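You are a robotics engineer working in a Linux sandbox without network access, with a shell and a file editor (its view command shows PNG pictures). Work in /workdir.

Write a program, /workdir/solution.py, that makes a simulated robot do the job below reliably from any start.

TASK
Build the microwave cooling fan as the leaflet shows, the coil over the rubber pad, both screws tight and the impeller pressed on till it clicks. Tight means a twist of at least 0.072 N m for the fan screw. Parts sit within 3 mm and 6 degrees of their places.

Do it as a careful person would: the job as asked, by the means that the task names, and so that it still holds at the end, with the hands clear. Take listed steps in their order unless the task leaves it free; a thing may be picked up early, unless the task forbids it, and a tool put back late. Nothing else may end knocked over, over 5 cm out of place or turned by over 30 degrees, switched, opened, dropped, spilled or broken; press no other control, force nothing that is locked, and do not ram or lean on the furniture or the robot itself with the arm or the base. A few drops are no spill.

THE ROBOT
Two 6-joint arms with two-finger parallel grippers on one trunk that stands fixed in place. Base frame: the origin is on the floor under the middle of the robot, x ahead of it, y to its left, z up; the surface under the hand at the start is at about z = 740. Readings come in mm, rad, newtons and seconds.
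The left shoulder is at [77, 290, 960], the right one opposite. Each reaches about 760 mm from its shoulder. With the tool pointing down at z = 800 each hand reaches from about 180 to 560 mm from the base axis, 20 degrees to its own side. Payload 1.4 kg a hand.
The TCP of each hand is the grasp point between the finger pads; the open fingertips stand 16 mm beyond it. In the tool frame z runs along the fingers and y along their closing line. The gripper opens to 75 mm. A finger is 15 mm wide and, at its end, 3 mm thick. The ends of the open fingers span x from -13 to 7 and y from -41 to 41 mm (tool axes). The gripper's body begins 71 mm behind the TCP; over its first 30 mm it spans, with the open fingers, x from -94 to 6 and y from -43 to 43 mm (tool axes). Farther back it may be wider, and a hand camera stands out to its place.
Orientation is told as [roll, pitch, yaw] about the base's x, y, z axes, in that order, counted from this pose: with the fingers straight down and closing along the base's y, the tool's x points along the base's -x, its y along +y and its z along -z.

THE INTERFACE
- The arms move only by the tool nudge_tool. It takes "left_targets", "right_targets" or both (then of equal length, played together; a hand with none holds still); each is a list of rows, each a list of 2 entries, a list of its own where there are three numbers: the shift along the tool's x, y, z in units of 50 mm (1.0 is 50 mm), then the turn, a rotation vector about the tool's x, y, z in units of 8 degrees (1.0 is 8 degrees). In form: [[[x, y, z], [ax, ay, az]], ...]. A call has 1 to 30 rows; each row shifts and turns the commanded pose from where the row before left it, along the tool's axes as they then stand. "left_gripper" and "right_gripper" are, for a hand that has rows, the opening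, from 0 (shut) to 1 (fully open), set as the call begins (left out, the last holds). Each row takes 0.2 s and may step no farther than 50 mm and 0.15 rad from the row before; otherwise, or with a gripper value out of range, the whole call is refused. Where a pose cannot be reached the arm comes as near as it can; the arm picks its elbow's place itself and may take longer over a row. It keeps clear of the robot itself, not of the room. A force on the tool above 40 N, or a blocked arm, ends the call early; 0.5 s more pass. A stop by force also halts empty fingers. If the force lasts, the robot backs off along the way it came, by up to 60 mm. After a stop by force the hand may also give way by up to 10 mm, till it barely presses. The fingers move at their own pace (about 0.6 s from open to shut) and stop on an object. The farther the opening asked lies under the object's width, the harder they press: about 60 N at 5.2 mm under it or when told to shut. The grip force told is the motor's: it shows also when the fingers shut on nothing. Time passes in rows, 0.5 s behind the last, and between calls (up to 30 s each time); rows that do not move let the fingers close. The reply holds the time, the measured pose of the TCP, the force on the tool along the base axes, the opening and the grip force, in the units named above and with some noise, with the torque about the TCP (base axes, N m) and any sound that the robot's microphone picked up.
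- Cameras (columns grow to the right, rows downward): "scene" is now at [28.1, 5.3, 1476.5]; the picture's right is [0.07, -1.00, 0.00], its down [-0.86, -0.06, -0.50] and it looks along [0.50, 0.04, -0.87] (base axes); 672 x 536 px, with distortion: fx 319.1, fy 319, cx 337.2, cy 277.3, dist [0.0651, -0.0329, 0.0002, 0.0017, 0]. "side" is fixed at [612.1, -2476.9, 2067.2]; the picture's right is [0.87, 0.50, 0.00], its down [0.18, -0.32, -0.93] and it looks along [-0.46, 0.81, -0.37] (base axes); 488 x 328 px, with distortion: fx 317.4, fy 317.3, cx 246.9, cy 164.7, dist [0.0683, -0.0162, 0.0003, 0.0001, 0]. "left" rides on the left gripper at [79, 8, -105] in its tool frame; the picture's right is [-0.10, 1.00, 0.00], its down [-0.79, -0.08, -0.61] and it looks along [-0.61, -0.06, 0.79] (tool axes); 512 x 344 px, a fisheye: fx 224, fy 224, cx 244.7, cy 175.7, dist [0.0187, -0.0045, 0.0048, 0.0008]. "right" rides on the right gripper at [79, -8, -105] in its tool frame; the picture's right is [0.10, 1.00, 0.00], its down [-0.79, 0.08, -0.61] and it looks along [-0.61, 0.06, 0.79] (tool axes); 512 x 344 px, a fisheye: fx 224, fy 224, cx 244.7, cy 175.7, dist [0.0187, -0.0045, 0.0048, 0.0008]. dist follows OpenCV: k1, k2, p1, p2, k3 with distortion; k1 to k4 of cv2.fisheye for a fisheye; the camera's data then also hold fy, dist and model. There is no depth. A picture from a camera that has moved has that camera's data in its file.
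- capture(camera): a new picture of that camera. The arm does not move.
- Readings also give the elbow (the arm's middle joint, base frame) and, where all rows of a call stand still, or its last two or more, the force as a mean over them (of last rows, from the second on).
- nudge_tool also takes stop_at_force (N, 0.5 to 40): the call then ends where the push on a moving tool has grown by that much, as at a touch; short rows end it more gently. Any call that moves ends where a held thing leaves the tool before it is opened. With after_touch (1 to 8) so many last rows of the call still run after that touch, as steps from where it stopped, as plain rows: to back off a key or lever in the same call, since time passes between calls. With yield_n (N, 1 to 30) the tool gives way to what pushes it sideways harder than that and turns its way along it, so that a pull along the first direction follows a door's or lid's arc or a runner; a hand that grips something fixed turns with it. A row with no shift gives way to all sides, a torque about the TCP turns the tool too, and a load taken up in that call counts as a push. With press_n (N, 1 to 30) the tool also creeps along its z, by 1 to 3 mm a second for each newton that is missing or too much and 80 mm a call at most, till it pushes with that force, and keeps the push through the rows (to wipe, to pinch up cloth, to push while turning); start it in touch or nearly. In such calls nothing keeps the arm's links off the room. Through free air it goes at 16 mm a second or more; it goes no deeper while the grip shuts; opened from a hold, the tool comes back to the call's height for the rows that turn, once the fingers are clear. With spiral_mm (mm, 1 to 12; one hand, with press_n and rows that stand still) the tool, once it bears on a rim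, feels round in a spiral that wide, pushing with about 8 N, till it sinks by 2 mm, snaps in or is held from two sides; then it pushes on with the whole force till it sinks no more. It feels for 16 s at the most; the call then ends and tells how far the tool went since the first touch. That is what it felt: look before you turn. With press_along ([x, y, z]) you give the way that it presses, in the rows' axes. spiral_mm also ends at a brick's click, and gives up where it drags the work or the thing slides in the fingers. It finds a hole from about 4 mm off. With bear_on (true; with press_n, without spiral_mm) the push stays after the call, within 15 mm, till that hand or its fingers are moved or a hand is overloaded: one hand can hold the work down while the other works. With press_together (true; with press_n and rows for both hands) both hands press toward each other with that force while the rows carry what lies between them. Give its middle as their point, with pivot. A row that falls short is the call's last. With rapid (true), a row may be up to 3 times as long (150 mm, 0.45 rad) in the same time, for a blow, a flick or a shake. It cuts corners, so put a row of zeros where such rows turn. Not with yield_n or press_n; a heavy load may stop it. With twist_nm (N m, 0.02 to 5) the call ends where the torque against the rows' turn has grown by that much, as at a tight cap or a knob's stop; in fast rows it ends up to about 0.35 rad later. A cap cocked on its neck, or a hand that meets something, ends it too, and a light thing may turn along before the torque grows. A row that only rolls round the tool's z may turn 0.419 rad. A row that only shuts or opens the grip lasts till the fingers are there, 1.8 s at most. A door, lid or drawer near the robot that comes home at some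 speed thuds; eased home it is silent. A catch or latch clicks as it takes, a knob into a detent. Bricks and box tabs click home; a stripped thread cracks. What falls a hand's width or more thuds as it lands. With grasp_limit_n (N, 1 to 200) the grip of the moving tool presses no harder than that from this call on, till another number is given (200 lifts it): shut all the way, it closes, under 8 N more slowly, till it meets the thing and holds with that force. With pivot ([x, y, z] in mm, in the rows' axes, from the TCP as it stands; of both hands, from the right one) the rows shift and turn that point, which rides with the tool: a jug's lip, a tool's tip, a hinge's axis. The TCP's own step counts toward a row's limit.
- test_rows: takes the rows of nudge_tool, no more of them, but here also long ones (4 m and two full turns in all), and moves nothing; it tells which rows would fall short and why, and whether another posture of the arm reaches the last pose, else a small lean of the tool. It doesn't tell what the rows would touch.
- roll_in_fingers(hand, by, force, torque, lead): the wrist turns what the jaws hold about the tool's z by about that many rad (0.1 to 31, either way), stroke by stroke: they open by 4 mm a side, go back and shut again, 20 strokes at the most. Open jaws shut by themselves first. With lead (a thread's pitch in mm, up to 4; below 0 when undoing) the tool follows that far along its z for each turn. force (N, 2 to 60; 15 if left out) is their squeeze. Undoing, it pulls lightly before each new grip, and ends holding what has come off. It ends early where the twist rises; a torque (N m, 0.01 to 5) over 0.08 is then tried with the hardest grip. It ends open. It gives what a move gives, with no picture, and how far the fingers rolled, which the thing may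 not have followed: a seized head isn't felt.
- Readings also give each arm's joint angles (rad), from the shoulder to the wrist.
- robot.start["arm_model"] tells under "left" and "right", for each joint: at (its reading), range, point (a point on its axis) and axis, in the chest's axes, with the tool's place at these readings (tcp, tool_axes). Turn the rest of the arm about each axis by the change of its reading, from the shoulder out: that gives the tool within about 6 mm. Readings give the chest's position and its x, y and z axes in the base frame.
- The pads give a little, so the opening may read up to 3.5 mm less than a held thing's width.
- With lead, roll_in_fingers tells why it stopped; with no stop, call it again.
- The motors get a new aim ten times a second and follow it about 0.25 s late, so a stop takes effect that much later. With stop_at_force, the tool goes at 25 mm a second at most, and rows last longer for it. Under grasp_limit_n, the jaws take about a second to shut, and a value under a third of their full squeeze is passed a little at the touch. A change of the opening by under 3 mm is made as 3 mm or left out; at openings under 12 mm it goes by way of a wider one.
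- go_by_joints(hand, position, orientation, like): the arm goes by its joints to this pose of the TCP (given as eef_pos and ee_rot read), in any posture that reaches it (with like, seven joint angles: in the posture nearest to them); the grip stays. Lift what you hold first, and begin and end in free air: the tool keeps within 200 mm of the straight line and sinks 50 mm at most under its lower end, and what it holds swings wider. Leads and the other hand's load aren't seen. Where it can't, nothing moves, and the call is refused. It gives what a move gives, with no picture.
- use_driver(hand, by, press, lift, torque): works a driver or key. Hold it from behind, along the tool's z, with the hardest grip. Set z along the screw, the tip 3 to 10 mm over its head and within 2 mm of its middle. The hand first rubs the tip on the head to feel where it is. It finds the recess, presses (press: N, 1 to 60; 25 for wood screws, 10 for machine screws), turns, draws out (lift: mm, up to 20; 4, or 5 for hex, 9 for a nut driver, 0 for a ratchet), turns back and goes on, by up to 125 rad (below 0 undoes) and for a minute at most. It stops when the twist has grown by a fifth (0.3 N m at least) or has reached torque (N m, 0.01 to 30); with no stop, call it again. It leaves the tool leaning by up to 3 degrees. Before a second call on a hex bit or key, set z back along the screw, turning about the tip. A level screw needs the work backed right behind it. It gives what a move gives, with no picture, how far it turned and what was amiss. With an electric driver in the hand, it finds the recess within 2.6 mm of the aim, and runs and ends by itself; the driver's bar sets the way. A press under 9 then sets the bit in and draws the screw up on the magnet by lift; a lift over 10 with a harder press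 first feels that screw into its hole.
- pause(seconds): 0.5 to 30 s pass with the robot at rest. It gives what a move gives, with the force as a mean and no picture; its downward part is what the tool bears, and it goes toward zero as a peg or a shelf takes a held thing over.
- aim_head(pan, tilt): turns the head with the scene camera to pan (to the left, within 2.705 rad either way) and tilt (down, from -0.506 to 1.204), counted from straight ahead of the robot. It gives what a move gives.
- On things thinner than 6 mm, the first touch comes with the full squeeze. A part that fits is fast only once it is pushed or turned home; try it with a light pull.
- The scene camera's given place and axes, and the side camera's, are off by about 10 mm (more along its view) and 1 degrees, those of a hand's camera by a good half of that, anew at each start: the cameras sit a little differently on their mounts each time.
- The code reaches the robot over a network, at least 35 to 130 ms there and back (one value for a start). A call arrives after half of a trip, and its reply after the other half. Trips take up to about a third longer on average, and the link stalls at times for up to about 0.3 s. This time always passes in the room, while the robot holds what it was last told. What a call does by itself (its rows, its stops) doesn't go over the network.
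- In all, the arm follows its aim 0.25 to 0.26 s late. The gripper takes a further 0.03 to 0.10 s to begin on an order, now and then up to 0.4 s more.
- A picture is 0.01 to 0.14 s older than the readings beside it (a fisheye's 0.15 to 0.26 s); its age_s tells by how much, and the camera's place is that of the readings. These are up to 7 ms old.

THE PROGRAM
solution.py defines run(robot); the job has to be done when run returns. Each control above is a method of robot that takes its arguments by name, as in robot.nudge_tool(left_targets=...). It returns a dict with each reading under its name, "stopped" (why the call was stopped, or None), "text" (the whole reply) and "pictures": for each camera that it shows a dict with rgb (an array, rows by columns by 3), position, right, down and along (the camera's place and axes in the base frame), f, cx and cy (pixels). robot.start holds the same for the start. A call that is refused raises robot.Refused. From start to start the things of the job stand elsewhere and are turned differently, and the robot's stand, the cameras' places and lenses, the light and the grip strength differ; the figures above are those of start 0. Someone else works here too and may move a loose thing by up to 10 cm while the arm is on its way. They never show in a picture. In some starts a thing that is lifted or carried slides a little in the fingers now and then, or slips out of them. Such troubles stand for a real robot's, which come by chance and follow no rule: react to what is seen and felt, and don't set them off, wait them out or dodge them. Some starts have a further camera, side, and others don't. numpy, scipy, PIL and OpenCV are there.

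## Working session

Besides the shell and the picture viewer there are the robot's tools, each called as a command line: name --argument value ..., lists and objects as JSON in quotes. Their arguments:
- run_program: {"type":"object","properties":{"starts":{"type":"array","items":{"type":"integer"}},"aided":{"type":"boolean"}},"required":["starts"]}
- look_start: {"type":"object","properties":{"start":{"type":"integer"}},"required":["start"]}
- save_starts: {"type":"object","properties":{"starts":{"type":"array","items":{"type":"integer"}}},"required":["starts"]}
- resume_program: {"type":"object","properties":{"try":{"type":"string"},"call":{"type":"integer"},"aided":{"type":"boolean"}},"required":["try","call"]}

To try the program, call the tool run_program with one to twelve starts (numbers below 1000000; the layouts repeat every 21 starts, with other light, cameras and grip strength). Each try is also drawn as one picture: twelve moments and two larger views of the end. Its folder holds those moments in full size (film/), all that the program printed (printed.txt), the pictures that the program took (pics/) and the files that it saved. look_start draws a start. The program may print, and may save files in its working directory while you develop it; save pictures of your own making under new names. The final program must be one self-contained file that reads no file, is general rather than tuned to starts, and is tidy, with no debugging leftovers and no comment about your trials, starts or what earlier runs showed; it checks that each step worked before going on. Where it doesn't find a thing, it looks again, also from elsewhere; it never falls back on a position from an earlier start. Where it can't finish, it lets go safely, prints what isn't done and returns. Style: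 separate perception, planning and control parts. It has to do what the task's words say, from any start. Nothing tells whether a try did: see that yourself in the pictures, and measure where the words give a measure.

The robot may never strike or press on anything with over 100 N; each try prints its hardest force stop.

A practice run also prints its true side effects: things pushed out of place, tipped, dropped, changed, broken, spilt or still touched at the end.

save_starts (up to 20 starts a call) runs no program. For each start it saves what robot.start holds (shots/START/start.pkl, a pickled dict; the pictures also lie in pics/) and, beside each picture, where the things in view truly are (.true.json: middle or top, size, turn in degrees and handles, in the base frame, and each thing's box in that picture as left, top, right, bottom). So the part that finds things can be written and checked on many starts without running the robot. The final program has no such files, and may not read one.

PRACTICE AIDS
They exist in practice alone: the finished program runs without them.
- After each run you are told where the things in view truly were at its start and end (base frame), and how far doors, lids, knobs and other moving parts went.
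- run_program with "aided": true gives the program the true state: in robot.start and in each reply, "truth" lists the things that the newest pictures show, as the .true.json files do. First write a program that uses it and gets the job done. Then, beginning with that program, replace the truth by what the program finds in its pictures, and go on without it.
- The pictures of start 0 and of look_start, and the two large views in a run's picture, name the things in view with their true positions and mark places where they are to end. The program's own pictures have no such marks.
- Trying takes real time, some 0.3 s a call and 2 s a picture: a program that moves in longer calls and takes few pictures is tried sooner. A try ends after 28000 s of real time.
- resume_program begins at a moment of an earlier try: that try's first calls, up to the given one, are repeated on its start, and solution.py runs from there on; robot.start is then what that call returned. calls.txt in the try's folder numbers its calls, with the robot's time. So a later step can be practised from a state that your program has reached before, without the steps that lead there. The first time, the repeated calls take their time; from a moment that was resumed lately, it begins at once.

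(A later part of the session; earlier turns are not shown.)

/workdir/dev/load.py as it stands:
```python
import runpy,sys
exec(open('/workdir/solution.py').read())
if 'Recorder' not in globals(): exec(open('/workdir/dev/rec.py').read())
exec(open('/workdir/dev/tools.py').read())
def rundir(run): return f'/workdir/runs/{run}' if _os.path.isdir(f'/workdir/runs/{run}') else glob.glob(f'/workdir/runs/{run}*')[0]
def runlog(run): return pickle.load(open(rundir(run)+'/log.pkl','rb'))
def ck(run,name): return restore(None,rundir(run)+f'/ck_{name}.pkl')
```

```bash
cd /workdir && ls && wc -l src/*.py && cat build.sh && cat dev/rec.py && cat dev/r5.py
```

```text
build.sh
c1.pkl
c2.pkl
c3.pkl
claims
dev
dims.pkl
finger.pkl
imp.pkl
lay.py
mont.py
obs.pkl
pics
runs
screws.pkl
shots
solution.py
src
src_024
src_026
src_027
start0
store
t.py
v
   161 src/00_head.py
   103 src/10_kin.py
   131 src/20_shapes.py
    70 src/22_hand.py
   227 src/24_parts.py
   259 src/30_picture.py
   141 src/35_map.py
   114 src/40_calib.py
   298 src/45_bench.py
   407 src/50_plan.py
    69 src/55_swing.py
   351 src/60_arm.py
   131 src/70_scout.py
   275 src/80_handle.py
   161 src/85_screw.py
   162 src/90_job.py
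  3060 total
#!/bin/bash
# build.sh [dev files...]: concatenates the sources
rm -rf claims; mkdir claims
cat src/*.py "$@" > solution.py; python -c "import solution"

import pickle as _pickle, zlib as _zlib, os as _os, time as _time
np.set_printoptions(precision=2,suppress=True,linewidth=170)
class Recorder:
    def __init__(s,robot): s._r=robot; s.start=robot.start; s.Refused=robot.Refused; s.log=[]; s.first=0; s.truth=robot.start.get('truth'); s.all=[]; s.note()
    def note(s):
        for t in s.truth or []:
            s.all=[o for o in s.all if o['name']!=t['name'] or norm(np.array(o['centre'])-t['centre'])>6]+[t]
    def __getattr__(s,name):
        def call(**k):
            r=getattr(s._r,name)(**k); s.log.append((name,k,{a:b for a,b in r.items() if a not in('pictures',)}))
            extra=[l for l in r['text'].split('\n') if l and 'joints allow' not in l and not l.startswith(('left_','right_','chest','head','t:','truth','The truth'))]
            extra=[l for l in extra if "stops so far" not in l]
            if extra and name!="capture": say('    >>',now(),name,' | '.join(extra)[:330])
            if r.get('t',0)>CAP[0]: CAP[0]=1e9; raise RuntimeError('time cap')
            if r.get('truth'): s.truth=r['truth']; s.note()
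            return r
        return call
    def save(s): _pickle.dump((s.start,s.log),open('log.pkl','wb'))
def true_things(truth,name):
    truth=truth['things'] if isinstance(truth,dict) else truth
    return [planar(*t['centre'][:2],np.radians(t['yaw'])) for t in truth if t['name']==name]
_out=[]
def say(*a):
    if not _out: _out.append(open('say.txt','w'))
    print(*a,file=_out[0],flush=True)
PARTS={p.name:p for p in list(globals().values()) if isinstance(p,Part)}
class _P(_pickle.Pickler):
    def persistent_id(s,o):
        if isinstance(o,Recorder): return 'robot'
        if isinstance(o,type) and globals().get(o.__name__) is o and o.__module__==Recorder.__module__: return o.__name__
        if 'PARTS' in globals() and isinstance(o,Part): return 'part:'+o.name
        if isinstance(o,np.ndarray) and o.dtype==np.uint8 and o.ndim==3 and o.size>3e5:
            h='%08x%08x'%(_zlib.crc32(o.tobytes()),_zlib.adler32(o.tobytes())); p=f'/workdir/store/{h}.npy'
            if not _os.path.exists(p): np.save(p,o)
            return 'rgb:'+h
    def reducer_override(s,o):
        if type(o).__module__==Recorder.__module__ and not isinstance(o,type) and hasattr(o,'__dict__') and not callable(o):
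            return _copyreg._reconstructor,(type(o),object,None),{k:v for k,v in vars(o).items() if k not in('tones','clear','skin','ball','reply','heard')}|({'heard':''} if hasattr(o,'heard') else {})
        return NotImplemented
import copyreg as _copyreg
def checkpoint(robot,name,state):
    _P(open(f'ck_{name}.pkl','wb')).dump(state); say('CHECKPOINT',name,'call',robot.first+len(robot.log),'t',max([r.get('t',0) for _,_,r in robot.log[-9:]]+[0]),'cpu %.0f'%_time.process_time())
def restore(robot,path):
    class U(_pickle.Unpickler):
        def persistent_load(s,i): return robot if i=='robot' else np.load(f'/workdir/store/{i[4:]}.npy') if i.startswith('rgb:') else PARTS[i[5:]] if i.startswith('part:') else globals()[i]
    return U(open(path,'rb')).load()

import os as _os
def claim():
    for i in range(99):
        try: _os.mkdir(f'/workdir/claims/{i}'); return i
        except FileExistsError: pass

DBG=[]; SEEN=[]; ROBOT=[]
def now(): return '[%d]'%(ROBOT[0].first+len(ROBOT[0].log)) if ROBOT else ''
def seen(tag,sight,fit,before,*more):
    if not ROBOT: return
    d=fit.frame[:3,3]-before[:3,3]; r=rotation_vector(fit.frame[:3,:3]@before[:3,:3].T)
    say('  ~',now(),tag,'q%.2f n%d'%(fit.quality,fit.count),'d',d.round(1),(r*1e3).round().astype(int),*more)
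    im=draw([(sight,fit.frame)],size=300,pad=14); cv2.putText(im,now()+tag,(2,12),0,.42,(0,0,255),1); _os.makedirs('seen',exist_ok=True); SEEN.append(tag); n='seen/%04d_%03d'%(ROBOT[0].first+len(ROBOT[0].log),len(SEEN)); cv2.imwrite(n+'.jpg',im); _P(open(n+'.pkl','wb')).dump((tag,sight,fit,before))
def draw(items,scale=4,pad=12,size=None,gamma=.7,flip=True):
    """items: (sight, frame)"""
    pts=[s.edges(M)[1:] for s,M in items]; rgb=items[0][0].picture.rgb
    A=np.vstack([p for p,_ in pts]+[np.empty((0,2))])
    if not len(A): A=np.array([[0,0],[512,344]])
    lo=np.maximum(A.min(0)-pad,0).astype(int); hi=np.minimum(A.max(0)+pad,[512,344]).astype(int)
    if size: scale=size/(hi-lo).max()
    im=cv2.resize((255*(rgb[lo[1]:hi[1],lo[0]:hi[0],::-1]/255.)**gamma).astype(np.uint8),None,fx=scale,fy=scale,interpolation=cv2.INTER_CUBIC)
    for (px,n),col in zip(pts,[(0,255,0),(255,0,255),(255,255,0),(0,0,255)]*9):
        for p,m in zip((px-lo+.5)*scale-.5,n):
            t=np.array([m[1],-m[0]])*1.5; cv2.line(im,tuple(np.rint((p-t)*8).astype(int)),tuple(np.rint((p+t)*8).astype(int)),col,1,cv2.LINE_AA,3)
    return np.ascontiguousarray(im[::-1,::-1]) if flip else im

NAMES={'rubber grommet':GROMMET,'brass spacer':SPACER,'thrust collar':COLLAR,'flat bearing bridge':FLAT_BRIDGE,'blue bearing bridge':BLUE_BRIDGE,'fan rotor':ROTOR,'fan stator':STATOR,'fan impeller':IMPELLER,'fan screw':SCREW,'fan base':BASE}
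def report(robot,reach=75):
    """true poses, in the base's frame, of what is near the base"""
    B=[t for t in robot.truth or [] if t['name']=='fan base']
    if not B: return say('   truth: no base in view')
    F=inverse(planar(*B[0]['centre'][:2],np.radians(B[0]['yaw']))); out=[]
    for t in robot.truth:
        p=apply(F,t['centre'])
        if norm(p[:2])<reach and t is not B[0]: out.append('%s(%.0f %.0f %.0f y%d t%d)'%(t['name'].split()[-1],*p,(t['yaw']-B[0]['yaw']+180)%360-180,t['tilt']))
    say('   truth: base',B[0]['centre'],B[0]['yaw'],B[0]['tilt'],*out)
def screws(robot,z=790): return ' '.join('(z%d y%d t%d)'%(t['centre'][2]-740,t['yaw'],t['tilt']) for t in robot.truth or [] if t['name']=='fan screw' and t['centre'][2]>z)
SQUEEZES=[14,20,20]
CAP=[2400]
import resource as _resource, traceback as _tb
_run, _persist, _survey = run, persist, survey
def survey(crew):
    CREW.append(crew); _survey(crew); checkpoint(ROBOT[0],'0',crew); say('missing',[p.name for p in Bench.SEARCH_ORDER if crew.bench.missing(p)])
def persist(crew, step, *a, **k):
    _persist(crew, step, *a, **k)
    if step is not draw_near: report(ROBOT[0]); checkpoint(ROBOT[0],str(LEAFLET.index(a[0])+1)+'t'*(step is tighten) if a else 'g',crew)
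CREW=[]
def run(robot):
    robot=Recorder(robot); ROBOT.append(robot)
    try: _run(robot)
    except Exception: say('CRASH',_tb.format_exc()); print('CRASH')
    finally:
        say('END rss %d MB'%(_resource.getrusage(0).ru_maxrss/1024)); report(robot); robot.save()
        if CREW: checkpoint(robot,'end',CREW[0])
```

```bash
cd /workdir && cat src/90_job.py
```

```text
# ======================================================================
# The job
# ======================================================================

def survey(crew):
    crew.wake()
    crew.glance()
    crew.tour()


def draw_near(crew):
    """Brings the base nearer, as far as that is of use and the way is free."""
    transfer = plan_haul(crew.arms, crew.bench)
    if transfer: say(now(), 'PLAN haul', transfer.grasp.arm.side, 'cost %.1f'%transfer.cost, (transfer.goal-crew.bench.base.frame)[:2,3], 'tilt %.2f'%(np.pi-lean(transfer.grasp.tool))) #DBG
    if transfer and hover(crew, transfer.grasp):
        haul(crew.bench, transfer.grasp, transfer.goal)


def gather(crew):
    """Brings the small parts within easy reach."""
    for _ in range(6):
        transfer = plan_gathering(crew.arms, crew.bench)
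        if transfer is None:
            return
        say(now(), 'PLAN drag', transfer.grasp.thing.part.name, transfer.grasp.arm.side, 'cost %.1f'%transfer.cost, transfer.grasp.thing.middle, 'tilt %.2f'%(np.pi-lean(transfer.grasp.tool))) #DBG
        if hover(crew, transfer.grasp):
            drag(transfer.grasp, transfer.goal)


def fetch(crew, slot):
    """Gets a part for this slot into a hand. Returns the arm and the pose in which the part is to end."""
    bench, detours, surprises = crew.bench, 0, []
    for _ in range(8):
        if not any(thing.part is slot.part for thing in bench.loose):
            crew.seek(slot.part)
        transfer = plan_fetch(crew.arms, bench, slot, detours)
        if transfer is None:
            raise Failed(f"no {slot.part.name} lies within reach")
        grasp = transfer.grasp
        say(now(), 'PLAN', slot.part.name, grasp.arm.side, 'relay '+grasp.thing.part.name if transfer.relay else '', 'cost %.1f'%transfer.cost, grasp.thing.middle, 'tilt %.2f %.2f'%(np.pi-lean(grasp.tool), np.pi-lean(transfer.goal@inverse(grasp.held))), 'J6 %.1f %.1f'%tuple(grasp.arm.calibration.joints(np.array([grasp.tool,transfer.goal@inverse(grasp.held)]))[0][:,5]), 'bend %.2f %.2f'%(grasp.bend,grasp.arm.kinematics.bend(grasp.arm.calibration.joints(transfer.goal@inverse(grasp.held))[0])), 'grip', grasp.grip and grasp.grip.width, 'askew %.2f'%grasp.askew) #DBG
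        if not hover(crew, grasp):
            surprises.append(grasp.thing)
            if surprises.count(grasp.thing) > 2:
                raise Gone(grasp.thing)
            continue
        if grasp.grip is None:
            drag(grasp, transfer.goal)
            continue
        pick(bench, grasp, 3.2 if transfer.relay and grasp.thing.part is not SCREW else 2.0)
        if not transfer.relay:
            return grasp.arm, (plan_fitting([present_grasp(grasp.arm)], slot, bench, bench.relief()) or transfer).goal
        set_down(crew, grasp.arm, transfer.goal)
        detours += grasp.thing.part is slot.part
    raise Failed(f"the {slot.part.name} could not be taken up")


def fill(crew, slot):
    if slot not in crew.bench.built:
        arm, goal = fetch(crew, slot)
        Fitting(crew, arm, slot, goal).run()


def tighten(crew, slot):
    fill(crew, slot)
    Screwing(crew, slot).run()


def list_steps():
    """The leaflet's steps with their wording. The screws are tightened once both stand in their holes."""
    steps = [(f"fit the {slot.part.name}", fill, slot) for slot in LEAFLET]
    screws = [slot for slot in LEAFLET if slot.part is SCREW]
    after = LEAFLET.index(screws[-1]) + 1
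    return steps[:after] + [("tighten a screw", tighten, slot) for slot in screws] + steps[after:]


def get_clear(crew):
    """Lifts the working hand, with its load, off whatever it is at."""
    arm = crew.working
    if arm.load:
        arm.ease()
    else:
        arm.release(arm.opening + RELEASE_ROOM)
    points = Hand.finger_points(round(arm.opening)) if arm.load is None else arm.load.points
    points = apply(arm.tool, points)
    below = max(crew.bench.relief().widened(12.0)[BENCH.cells(points)].max(), TABLE_Z)
    arm.rise(np.clip(below + 20 - points[:, 2].min(), 15, 130), speed=60)


def recover(crew, trouble):
    """After a mishap: gets the hand clear and empty, and finds again what is no longer where it was."""
    arm, bench, lost = crew.working, crew.bench, None
    if arm:
        if arm.load and (isinstance(trouble, Slipped) or arm.opening < arm.load.least_opening):
            lost = arm.load.at(arm.tool)
            arm.release(lost.part.grips[0].width + RELEASE_ROOM)
        arm.mishaps.append(arm.joints)
        get_clear(crew)
    if isinstance(trouble, Gone) and trouble.thing is bench.base:
        crew.seek_base()
    elif isinstance(trouble, Gone):
        lost = trouble.thing
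        bench.remove(lost)
    for arm in crew.arms:
        if arm.load:
            set_down(crew, arm, plan_parking(arm, bench))
    if lost:
        crew.seek(lost.part, lost.middle)


def persist(crew, step, *arguments, attempts=8):
    """Does a step, starting it anew after each mishap."""
    trouble = None
    for _ in range(attempts):
        try:
            if trouble:
                recover(crew, trouble)
            return step(crew, *arguments)
        except Failed as failure:
            print(f"Trouble: {failure}.")
            say(now(), 'TROUBLE', failure); report(crew.arms[0].robot) #DBG
            trouble = failure
    raise trouble


def stand_down(crew):
    """Puts down whatever is still held, and brings the hands to the robot's sides."""
    try:
        if crew.working:
            get_clear(crew)
        for arm in crew.arms:
            if arm.load:
                set_down(crew, arm, plan_parking(arm, crew.bench))
        crew.withdraw()
    except Failed as failure:
        print(f"The hands could not be withdrawn: {failure}.")


def prepare(crew, step):
    """Does a step that merely makes the work easier."""
    try:
        persist(crew, step, attempts=3)
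    except Failed as trouble:
        recover(crew, trouble)


def run(robot):
    crew, steps = Crew(robot), list_steps()
    try:
        survey(crew)
        prepare(crew, draw_near)
        prepare(crew, gather)
        while steps:
            persist(crew, *steps[0][1:])
            steps.pop(0)
            if all(slot.seat < STATOR_TOP for slot in crew.bench.built):
                prepare(crew, draw_near)
        print("The fan is built.")
    except Failed as failure:
        print(f"Given up, as {failure}. Not done: {'; '.join(wording for wording, *_ in steps)}.")
    stand_down(crew)
```

```bash
cd /workdir && cat src/80_handle.py
```

```text
# ======================================================================
# Control: handling the parts
# ======================================================================

GAP = 5.0


def hover(crew, grasp):
    """Brings the fingers over a thing. Returns whether it lies as planned for."""
    arm, thing, planned = grasp.arm, grasp.thing, grasp.thing.frame
    crew.approach(arm, raised(arm.calibration, grasp.tool, PICK_HOVER), grasp.opening)
    if not crew.bench.follow(thing, arm.photograph(), (9, 24)):
        raise Gone(thing)
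    change = to_twist(inverse(planned) @ thing.frame)
    return norm(change[3:]) < 0.2 and norm(change[:3]) < 13


def drag(grasp, goal):
    """Sets the shut fingers down behind a thing, and pulls it along the table to the goal."""
    arm, thing, tip = grasp.arm, grasp.thing, Hand.TIP * UP
    pull = (goal - thing.frame)[:3, 3] * (1, 1, 0)
    arm.land(arm.hover_for(grasp.tool, 14), tolerance=5)
    arm.dip(tip, apply(grasp.tool, tip)[2], 6.0)
    arm.ease()
    arm.glide(moved(arm.tool, pull), speed=40, free=False)
    thing.frame = moved(thing.frame, 0.9 * pull)
    arm.ease()
    arm.rise(PICK_HOVER)


def haul(bench, grasp, goal):
    """Draws the base over the table by the post under the fingers."""
    arm, base = grasp.arm, bench.base
    take_hold(bench, grasp, 3.2)
    start = arm.tool
    bench.vacated.append(Thing(BASE, base.frame))
    try:
        arm.tow((goal - base.frame)[:3, 3] * (1, 1, 0))
    finally:
        arm.release(grasp.opening)
        base.frame = moved(base.frame, (arm.tool - start)[:3, 3] * (1, 1, 0))
    arm.rise(PICK_HOVER)
    if bench.sight_base(arm.photograph()) is None:
        raise Gone(base)


def take_hold(bench, grasp, tolerance):
    """Shuts the fingers on the thing under them, once they stand this near (mm) to the planned grip. Returns the load."""
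    arm, thing = grasp.arm, grasp.thing
    for attempt in range(3):
        in_hand = close_in(bench, grasp, felt=attempt > 0 and grasp.on_table)
        error = apply(in_hand, grasp.grip.point) - apply(grasp.in_hand, grasp.grip.point)
        say('   ', now(), 'in hand error', error) #DBG
        if norm(error * (1, 0.6, 0.6)) < tolerance + 0.8 * attempt:
            break
        arm.rise(16)
    else:
        raise Failed(f"the fingers do not come down round the {thing.part.name}")
    for squeeze in thing.part.squeezes:
        arm.grip(0, grasp_limit_n=squeeze)
    load = Load(thing.part, grasp.grip, grasp.grip.squared(in_hand), thing.frame)
    say('   ', now(), 'closed %.1f %.1f N'%(arm.opening, arm.squeeze), load.in_hand[:3,3]) #DBG
    if not load.least_opening < arm.opening < grasp.grip.width + 1.5 + 12 * bool(grasp.askew):
        raise Failed(f"the fingers did not get hold of the {thing.part.name}")
    return load


def pick(bench, grasp, tolerance):
    """Takes up the thing under the fingers."""
    arm, thing, load = grasp.arm, grasp.thing, take_hold(bench, grasp, tolerance)
    bench.remove(thing)
    arm.take(load)
    arm.rise(PICK_HOVER - 6)
    say('   ', now(), 'lifted %.1f %.1f N'%(arm.opening, arm.squeeze), screws(arm.robot, 752)) #DBG
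    if thing.part is SCREW:
        load.settle_screw(arm.photograph())


def close_in(bench, grasp, felt):
    """Brings the open fingers down round a thing. Returns its pose in the tool's frame.

    Once the table has been felt beside the thing, a picture from above would add nothing.
    """
    arm, thing = grasp.arm, grasp.thing
    arm.land(arm.hover_for(grasp.tool, GAP * grasp.on_table))
    if not felt:
        bench.follow(thing, arm.photograph())
    if arm.trim(grasp.tool, Hand.PAD, 1.0, level=not grasp.on_table) > 4 or not grasp.on_table:
        return inverse(arm.tool) @ thing.frame
    arm.dip(Hand.PAD, apply(grasp.tool, Hand.PAD)[2], 9.0)
    picture = arm.photograph()
    above = arm.lowest - Hand.lowest(grasp.tool, arm.opening)
    say('   ', now(), 'contact above %.1f'%above) #DBG
    if abs(above) < 6:
        lesson = np.clip(0.65 * above, -2, 2)
        thing.frame = moved(along_ray(thing.frame, picture.camera[:3, 3], above), -lesson * UP)
        arm.calibration.lower(lesson)
    bench.follow(thing, picture)
    return inverse(arm.tool) @ thing.frame


def set_down(crew, arm, frame):
    """Puts the load on the table in this pose."""
    load = arm.load
    crew.approach(arm, moved(frame @ inverse(load.in_hand), PLACE_HOVER * UP))
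    load.resight(arm.photograph())
    arm.glide(moved(frame @ inverse(load.in_hand), 1.0 * UP), speed=60, press=6.0)
    thing = load.at(arm.tool)
    thing.frame = moved(frame, (thing.frame - frame)[:3, 3] * (1, 1, 0))
    arm.release(arm.opening + 18)
    crew.bench.loose.append(thing)
    arm.rise(PICK_HOVER)


class Fitting:
    """Brings the load of an arm onto its guide, and down to its seat."""

    PRESS = 13.0
    # A picture tells distance poorly, so later tries aim this far beyond the guide or short of it.
    PROBES = (0.0, 0.0, 1.3, -1.3, 2.4, -2.4, 0.0)

    def __init__(self, crew, arm, slot, goal):
        self.crew, self.bench, self.arm, self.slot, self.load = crew, crew.bench, arm, slot, arm.load
        self.base = self.bench.base.frame
        self.turned = (inverse(self.base) @ goal)[:3, :3]
        self.stage = slot

    def tool_for(self, point):
        """The hand's pose that has the part's origin at this point of the base's frame."""
        return self.base @ pose(self.turned, point) @ inverse(self.load.in_hand)

    @property
    def place(self):
        """Where the part's origin is in the base's frame."""
        return (inverse(self.base) @ self.arm.tool @ self.load.in_hand)[:3, 3]

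    @property
    def depth(self):
        return self.stage.entry - self.place[2]

    @property
    def aside(self):
        """How far the part is off its guide's axis."""
        return (self.place - self.bench.entry(self.stage)) * (1, 1, 0)

    def look(self, first=False):
        picture = self.arm.photograph()
        self.load.resight(picture)
        held = self.load.at(picture.tool)
        self.base = self.bench.sight_base(picture, held, None if first else self.base)
        if self.base is None:
            raise Gone(self.bench.base)
        for thing in self.bench.built.values():
            if thing.part is self.stage.guide:
                self.bench.sight_built(picture, self.base, thing, held)
        say('   ', now(), 'look: off entry', self.place-self.bench.entry(self.stage), 'turn', (rotation_vector((inverse(self.base)@held.frame)[:3,:3]@self.turned.T)*1e3).round(), 'open %.1f'%self.arm.opening, screws(self.arm.robot)) #DBG
        return picture

    def line_of_sight(self, picture):
        """From the camera to the part, in the base's frame."""
        return unit(self.place - apply(inverse(self.base), picture.camera[:3, 3]))

    def come_over(self):
        """Brings the part over the assembly."""
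        self.crew.approach(self.arm, self.tool_for(self.bench.entry(self.slot) * (1, 1, 0) + (self.bench.top + PLACE_HOVER) * UP))
        self.look(first=True)

    def line_up(self, probe):
        """Brings the part just over its guide, as exactly as may be. Returns the hand's pose when the two meet."""
        arm, is_free = self.arm, self.stage is self.slot
        for attempt in range(3 if is_free else 1):
            if attempt:
                arm.rise(10)
            entry = self.bench.entry(self.stage)
            over = [self.tool_for(entry * (1, 1, 0) + (self.place[2] - 10) * UP)] * bool(self.depth < -32)
            move = arm.land if is_free else partial(arm.glide, free=False)
            move(*over, arm.hover_for(self.tool_for(entry), GAP), speed=60)
            beyond = unit(self.line_of_sight(self.look()) * (1, 1, 0))
            goal = self.tool_for(self.bench.entry(self.stage) + probe * beyond)
            miss = arm.trim(goal, self.load.in_hand[:3, 3], 0.35, span=POST_X * self.slot.part.keyed)
            say('   ', now(), 'trim miss %.2f probe %.1f'%(miss, probe)) #DBG
            if miss < 1.5:
                break
        return goal

    def touch_down(self, goal, sunk):
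        """Lowers the part onto its guide, and rubs it about unless it sinks this deep."""
        arm, origin = self.arm, self.load.in_hand[:3, 3]
        arm.dip(origin, apply(goal, origin)[2], self.PRESS)
        say('   ', now(), 'dip depth %.1f'%self.depth, self.aside[:2]) #DBG
        if self.depth < sunk:
            arm.rub()
            say('   ', now(), 'rub depth %.1f'%self.depth, self.aside[:2]) #DBG
        if 1.5 < self.depth < sunk:
            arm.dip(origin, apply(arm.tool, origin)[2], self.PRESS)
            arm.rub()
            say('   ', now(), 'rub again depth %.1f'%self.depth, self.aside[:2]) #DBG

    def learn_from_touch(self, picture):
        """The part rests on its guide, so an error in height tells that it is nearer or farther than thought."""
        ray = self.line_of_sight(picture)
        rise = min(self.depth, self.depth / 2) * ray[2] ** 2 / (ray[2] ** 2 + 0.12)
        most = 1.2 * abs(ray[2]) / max(norm(ray[:2]), 0.1)
        held = along_ray(self.load.at(self.arm.tool).frame, picture.camera[:3, 3], np.clip(rise, -most, most))
        self.load.in_hand = inverse(self.arm.tool) @ held

    def engage(self, stage):
        """Feels for a guide, again and again till the part sinks onto it."""
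        self.stage, part, (resting, sunk) = stage, stage.part, stage.depths
        for probe in self.PROBES:
            self.touch_down(self.line_up(probe), sunk)
            picture = self.look()
            centred = norm(self.aside) < (3.5 if part in (GROMMET, SCREW) else 5.5)
            if self.depth > sunk and centred and (part is not IMPELLER or self.press_home()):
                return
            if abs(self.depth) < resting:
                self.learn_from_touch(picture)
            elif 0 < self.depth < sunk and sunk > 4.7:
                sunk -= 0.6
            self.arm.rise(13 + max(self.depth, 0))
        raise Failed(f"the {part.name} does not go onto the {stage.guide.name}")

    def press_home(self):
        """Pushes ever harder while the part stays on its guide. Returns whether it has clicked."""
        arm, start = self.arm, self.aside
        arm.heard = ""
        with contextlib.suppress(Stopped):
            for force in (10, 17, 21, 24, 27, 30):
                arm.push(force)
                say('   ', now(), 'push', force, self.place-self.slot.frame[:3,3], (rotation_vector((inverse(self.base)@self.load.at(arm.tool).frame)[:3,:3]@self.turned.T)*1e3).round(), arm.reply[arm.side+'_ft_force']) #DBG
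                if arm.has_heard_click or norm(self.aside - start) > 7 or self.place[2] < self.slot.seat - 12:
                    break
        arm.ease(5)
        return arm.has_heard_click

    def seat(self):
        """Slides the part down its guide, shaking it free where it sticks. Returns whether it is home or will drop there."""
        arm, slot = self.arm, self.slot
        if slot.part in (SCREW, IMPELLER):
            return True
        arm.glide(self.tool_for(slot.frame[:3, 3] + self.aside - np.clip(self.aside, -1, 1) + UP), speed=50, press=7.0)
        for attempt in range(4):
            say('   ', now(), 'seat', self.place-slot.frame[:3,3], arm.reply[arm.side+'_ft_force']) #DBG
            if self.place[2] < slot.seat + (2.0 if slot.part is BLUE_BRIDGE else 4.0):
                return True
            arm.rub(3.0 + attempt)
            arm.push(6.0 if slot.part is BLUE_BRIDGE else 6.0 + 3 * attempt)
        arm.ease()
        self.look()
        return self.place[2] < slot.seat + (10.0 if slot.part in (GROMMET, SPACER, COLLAR) else 3.3)

    def let_go(self):
        arm, slot = self.arm, self.slot
        say('   ', now(), 'let go at', self.place-slot.frame[:3,3]) #DBG
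        self.bench.built[slot] = Thing(slot.part, slot.frame @ pose(self.turned if slot.part is IMPELLER else None))
        arm.release(self.load.grip.width + RELEASE_ROOM)
        arm.rise(max(TABLE_Z + self.bench.top + 12 - arm.lowest, 25))

    def run(self):
        """A part that leaves the fingers when it is on its guide may have dropped home, which a look will tell."""
        slot = self.slot
        self.come_over()
        try:
            for stage in filter(None, (slot, slot.then)):
                self.engage(stage)
            if not self.seat():
                raise Failed(f"the {slot.part.name} does not go home")
        except Slipped:
            say('   ', now(), 'SLIPPED ON GUIDE', self.place) #DBG
            if self.place[2] > slot.entry or slot.part is IMPELLER and not self.arm.has_heard_click:
                raise
        self.let_go()
        self.crew.confirm_built(slot)
```

```bash
cd /workdir && cat dev/fake.py && cat src/85_screw.py
```

```text
"""smoke test: kinematic robot without physics; perception runs on stale pictures and its results are overridden"""
exec(open('/workdir/dev/load.py').read())
import copy
START=pickle.load(open('/workdir/shots/1/start.pkl','rb'))
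class Fake:
    class Refused(Exception): pass
    def __init__(s): s.start=START; s.state={k:v for k,v in START.items() if k!='pictures'}; s.aim={}; s.q={}; s.arms={}; s.t=0; s.width=0; s.n=0; s.truth=[]
    def put(s,h,aim):
        a=s.arms[h]; k=a.kinematics; c=k.solve(aim); m=k.margin(c)
        if m<-.0: print('  fake: margin',m,c)
        q=s.q.get(h,a.motors); f=a.slack.friction(q); mid=c-a.slack.lead(q); q=np.clip(q,mid-f,mid+f); low=Hand.lowest(a.calibration.tool(q-Arm.WIND_UP*np.clip(c-q+.02*SHOULDER,-.08,.08)),20)-TABLE_Z; q=q-SHOULDER*min(low,0)/k.jacobian(q)[2,1]; s.q[h]=q; s.aim[h]=aim; T=k.forward(q)
        J=np.zeros(7); J[k.REAL_JOINTS]=k.sign*(q-k.mirror_at)
        s.state.update({h+'_eef_pos':T[:3,3].tolist(),h+'_ee_rot':Rotation.from_matrix((T@TOOL_DOWN)[:3,:3]).as_euler('xyz').tolist(),h+'_joint angles':J.tolist()})
    def reply(s): s.n+=1; return dict(s.state,t=s.t,stopped=None,text='')
    def nudge_tool(s,**k):
        for h in SIDES:
            rows=k.get(h+'_targets',[]); assert len(rows)<=30
            for d,r in rows:
                assert norm(np.array(d))<=1+2*k.get('rapid',0) and norm(np.array(r))*np.radians(8)<=.15+.3*k.get('rapid',0)
                s.put(h,s.aim.get(h,s.arms[h].aim)@from_twist(np.r_[np.array(d)*50,np.array(r)*np.radians(8)])); s.t+=.2
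            if h+'_gripper' in k: s.state[h+'_gripper_width']=max(75*k[h+'_gripper'],s.width)
        s.t+=.6; return s.reply()
    def go_by_joints(s,hand,position,orientation): s.put(hand,pose(Rotation.from_euler('xyz',orientation).as_matrix(),position)@TOOL_DOWN); return s.reply()
    def capture(s,camera): s.n+=1; s.t+=.2; return dict(pictures=START['pictures'],text='',stopped=None)
def stub(cls,name,result):
    real=getattr(cls,name)
    def f(self,*a,**k): r=result(self,*a,**k); real(self,*a,**k); return r() if callable(r) else r
    setattr(cls,name,f)
def keep(o,attr):
    v=getattr(o,attr).copy()
    def back(): setattr(o,attr,v); return v
    return back
def fake_crew(layout):
    Fitting.PRESS=5.5
    robot=Fake(); crew=Crew(robot); arms,b,T=ck(f'016_start{layout}','bench'); A,P,_=ck(f'016_start{layout}','survey')
    for a in crew.arms: robot.arms[a.side]=a; a.calibration.values=arms[a.side].calibration.values; a.calibration.table_tint=arms[a.side].calibration.table_tint; robot.aim[a.side]=a.aim
    for p in P: p.arm=robot.arms[p.arm.side]; p._values=None
    crew.bench=b; crew.pictures=P; b.built={}
    def rs(s,thing,p,reach): return thing.frame
    global pick; real=pick
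    def pick(bench,g,t): robot.width=g.grip.width-1.5; return real(bench,g,t)
    stub(Bench,'resight',rs); stub(Bench,'sight_base',lambda s,*a,**k:keep(s.base,'frame')); stub(Load,'settle_screw',lambda s,p:keep(s,'in_hand')); stub(Load,'resight',lambda s,p:keep(s,'in_hand')); stub(Bench,'sight_built',lambda s,p,b,t,*a:(lambda k:lambda:(k(),1)[1])(keep(t,'frame')))
    stub(Load,'tip_is_hidden',lambda s,p:True)
    for a in crew.arms: a.resynchronise(); a.follow(joint_line(a.joints,crew.posture(a,*crew.WAITING)))
    return robot,crew
if __name__=='__main__':
    _os.makedirs('/tmp/fake',exist_ok=True); _os.chdir('/tmp/fake'); say=print if len(sys.argv)>3 else lambda *a:None
    robot,crew=fake_crew(int(sys.argv[1])); robot.truth=[dict(name='fan screw',centre=(0,0,812),yaw=0,tilt=0)]
    Screwing.twist=property(lambda s:.2*(s.turn_left<0)); Fitting.depth=property(lambda s:s.stage.entry-s.place[2]+2); Fitting.press_home=(lambda f:lambda s:f(s) or s.depth>2)(Fitting.press_home)
    persist(crew,gather)
    for w,step,slot in list_steps()[:int(sys.argv[2])]:
        try: persist(crew,step,slot)
        except Failed as e: print('FAILED',e); break
        print(w,'t %.0f calls %d cpu %.0f'%(robot.t,robot.n,time.process_time()))
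    stand_down(crew)


class Screwing:
    """Turns a standing screw down with the fingers, till the wrist feels that it is tight."""

    WIDE = 22.0
    MOST_TURN = 75.0
    # Twists (N m): the first sign of the seat, what is aimed at to be safely over the leaflet's 0.072,
    # and what a tight screw must bear at once under a fresh grip.
    SEATING = 0.04
    TIGHT = 0.12
    FIRM = 0.085

    def __init__(self, crew, slot):
        self.crew, self.bench, self.slot, self.screw = crew, crew.bench, slot, crew.bench.built[slot]
        self.swing = plan_screwing(crew.arms, crew.bench, slot)
        if self.swing is None:
            raise Failed("no hand can turn the screw where it stands")
        self.arm, self.stance = self.swing.arm, self.swing.joints
        self.foot = apply(self.bench.base.frame, np.r_[slot.frame[:2, 3], BRIDGE_TOP])
        self.touching = -np.inf
        self.idle_moments = []
        say(now(), 'SWING', self.arm.side, self.swing.rolls[[0,-1]], np.array(self.swing.info)) #DBG

    @property
    def path(self):
        return wrist_path(self.arm, self.stance, self.foot, self.swing.rolls)

    @property
    def twist(self):
        """The twist on the fingers, beyond what the wrist's friction shows in free strokes."""
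        return self.arm.moment - np.mean(self.idle_moments)

    @property
    def clearance(self):
        """How high the fingertips are over the bridge."""
        return self.arm.lowest - self.foot[2]

    @property
    def standing(self):
        """How high the head is off its seat at the least, by the count of the strokes so far."""
        return self.screw.frame[2, 3] - SCREW_HOME

    @property
    def turn_left(self):
        return self.standing / THREAD_PITCH * 2 * np.pi

    def look(self, last=None):
        """Finds the screw's axis. Returns the base's pose."""
        base = self.bench.sight_base(self.arm.photograph(), last=last)
        if base is None:
            raise Gone(self.bench.base)
        self.foot = apply(base, np.r_[self.slot.frame[:2, 3], BRIDGE_TOP])
        return base

    def come_round(self):
        """Brings the open fingers down round the head."""
        arm, tool = self.arm, self.arm.calibration.tool(self.swing.joints)
        self.crew.approach(arm, raised(arm.calibration, tool, 36), self.WIDE)
        base = self.look()
        tool = moved(tool, self.foot - apply(tool, SCREW_PAD))
        tool = moved(tool, (self.foot[2] + 4.5 - Hand.lowest(tool, SCREW_OPENING)) * UP)
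        arm.land(raised(arm.calibration, tool, 12), tool, speed=60)
        self.stance = arm.joints
        self.look(base)

    def feel_wrist(self):
        """Feels what it takes to turn the wrist with the fingers open."""
        self.wind_back()
        for stretch in np.array_split(self.path[1:], 3):
            self.arm.sweep(stretch)
            self.idle_moments.append(self.arm.moment)
        say('    idle', self.idle_moments) #DBG

    def wind_back(self, hasty=False):
        """Opens the fingers and brings them to the start of a stroke, round the head."""
        arm, path = self.arm, self.path
        arm.sweep(path[:max(np.searchsorted(path[:, 5], arm.joints[5] - 0.04), 1)][::-1], SCREW_OPENING, hasty=hasty)
        if not arm.in_step:
            raise Failed(f"the {arm.side} arm is at the end of its reach")
        self.stance = arm.joints
        arm.trim(arm.calibration.tool(self.path[0]), SCREW_PAD, 1.8, span=3.0, tries=2, level=True)
        self.back = np.r_[(apply(arm.tool, SCREW_PAD) - self.foot)[:2], self.clearance, (arm.anchor-arm.joints[:3])*1e3] #DBG

    def come_down(self, height=0.0):
        """Lowers the open fingers to this height over the bridge, or till they touch it."""
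        arm = self.arm
        for _ in range(3):
            above = self.clearance
            if above < (height + 1.5 if height else self.touching + 0.9 + 0.6 * max(self.standing, 0)):
                return
            arm.dip(SCREW_PAD, apply(arm.tool, SCREW_PAD)[2] - above + height, 0.0 if height else 8.0, SCREW_OPENING - 3.1)
            arm.ease()
            self.stance = arm.joints
            if not height and not 1.5 < self.clearance < above - 0.5:
                self.touching = self.clearance
            say('      down', now(), '%.1f -> %.1f'%(above, self.clearance)) #DBG

    def turn(self, path, opening=None, press=0.0, hasty=False):
        """Turns the head between the shut fingers, and counts how far the screw has come down."""
        arm, before = self.arm, self.arm.tool
        arm.sweep(path, opening, press, hasty)
        if arm.opening < 5.5:
            raise Slipped("the fingers have missed the screw's head")
        turned = rotation_vector(arm.tool[:3, :3] @ before[:3, :3].T)[2]
        self.screw.frame = moved(self.screw.frame, turned / (2 * np.pi) * THREAD_PITCH * UP)

    def run_down(self, starting):
        """A quick stroke, pressing while the thread is to take. Returns whether the screw ran freely."""
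        arm = self.arm
        self.wind_back(hasty=not starting)
        self.come_down(4.0 * starting)
        self.turn(self.path[1:], 0, 6.0 * starting, hasty=not starting)
        say('   ', now(), 't%.0f'%arm.reply['t'], 'back', self.back.round(1), 'end', (apply(arm.tool, SCREW_PAD) - self.foot)[:2].round(1), 'held %.1f'%arm.opening, 'low %.1f'%self.clearance, 'twist %.3f'%self.twist, 'left %.1f'%self.turn_left, screws(arm.robot)) #DBG
        closing = unit(arm.tool[:3, 1] * (1, 1, 0))
        self.foot = self.foot + 0.3 * closing * ((apply(arm.tool, SCREW_PAD) - self.foot) @ closing)
        if self.twist < self.SEATING:
            self.idle_moments.append(arm.moment)
        return self.twist < self.TIGHT

    def tighten(self, enough):
        """A stroke in short steps, till the twist is enough. Returns how far it went then, or None if it stayed less."""
        arm, twists = self.arm, []
        self.wind_back()
        self.come_down()
        arm.grip(0)
        stance, axis, roll = arm.joints, apply(arm.tool, SCREW_PAD), arm.joints[5] + 0.07
        while roll < self.swing.rolls[-1] + 0.05:
            self.turn(wrist_path(arm, stance, axis, [roll]))
            twists.append(self.twist)
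            say('     tighten', now(), self.back.round(1) if len(twists)==1 else '', 'roll %.2f twist %.3f held %.1f low %.1f left %.1f'%(arm.joints[5]-stance[5], self.twist, arm.opening, self.clearance, self.turn_left), screws(arm.robot)) #DBG
            if sum(twists[-2:]) > 2 * enough or sum(twists[-5:]) > 4.2 * enough:
                return roll - stance[5]
            roll += 0.25 if twists[-1] < self.SEATING else 0.12 if twists[-1] < 0.7 * enough else 0.04
        return None

    def turn_home(self):
        """Quick strokes while the head is surely off its seat, then careful ones till a fresh grip finds it tight."""
        stroke, free, resisted = np.ptp(self.swing.rolls), True, False
        for _ in range(int(self.MOST_TURN / stroke)):
            if free and self.turn_left > stroke:
                free = self.run_down(starting=self.turn_left > 30.0)
                continue
            went = self.tighten(self.FIRM if resisted else self.TIGHT)
            if resisted and went is not None and went < 0.45:
                return
            resisted = went is not None
            free = not resisted
        raise Failed("the screw does not get tight")

    def run(self):
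        self.come_round()
        try:
            with self.arm.anchored():
                self.feel_wrist()
                self.turn_home()
        finally:
            self.arm.release(self.WIDE - 4)
            self.arm.rise(42)
            if self.turn_left > 20.0:
                self.crew.confirm_built(self.slot)
```

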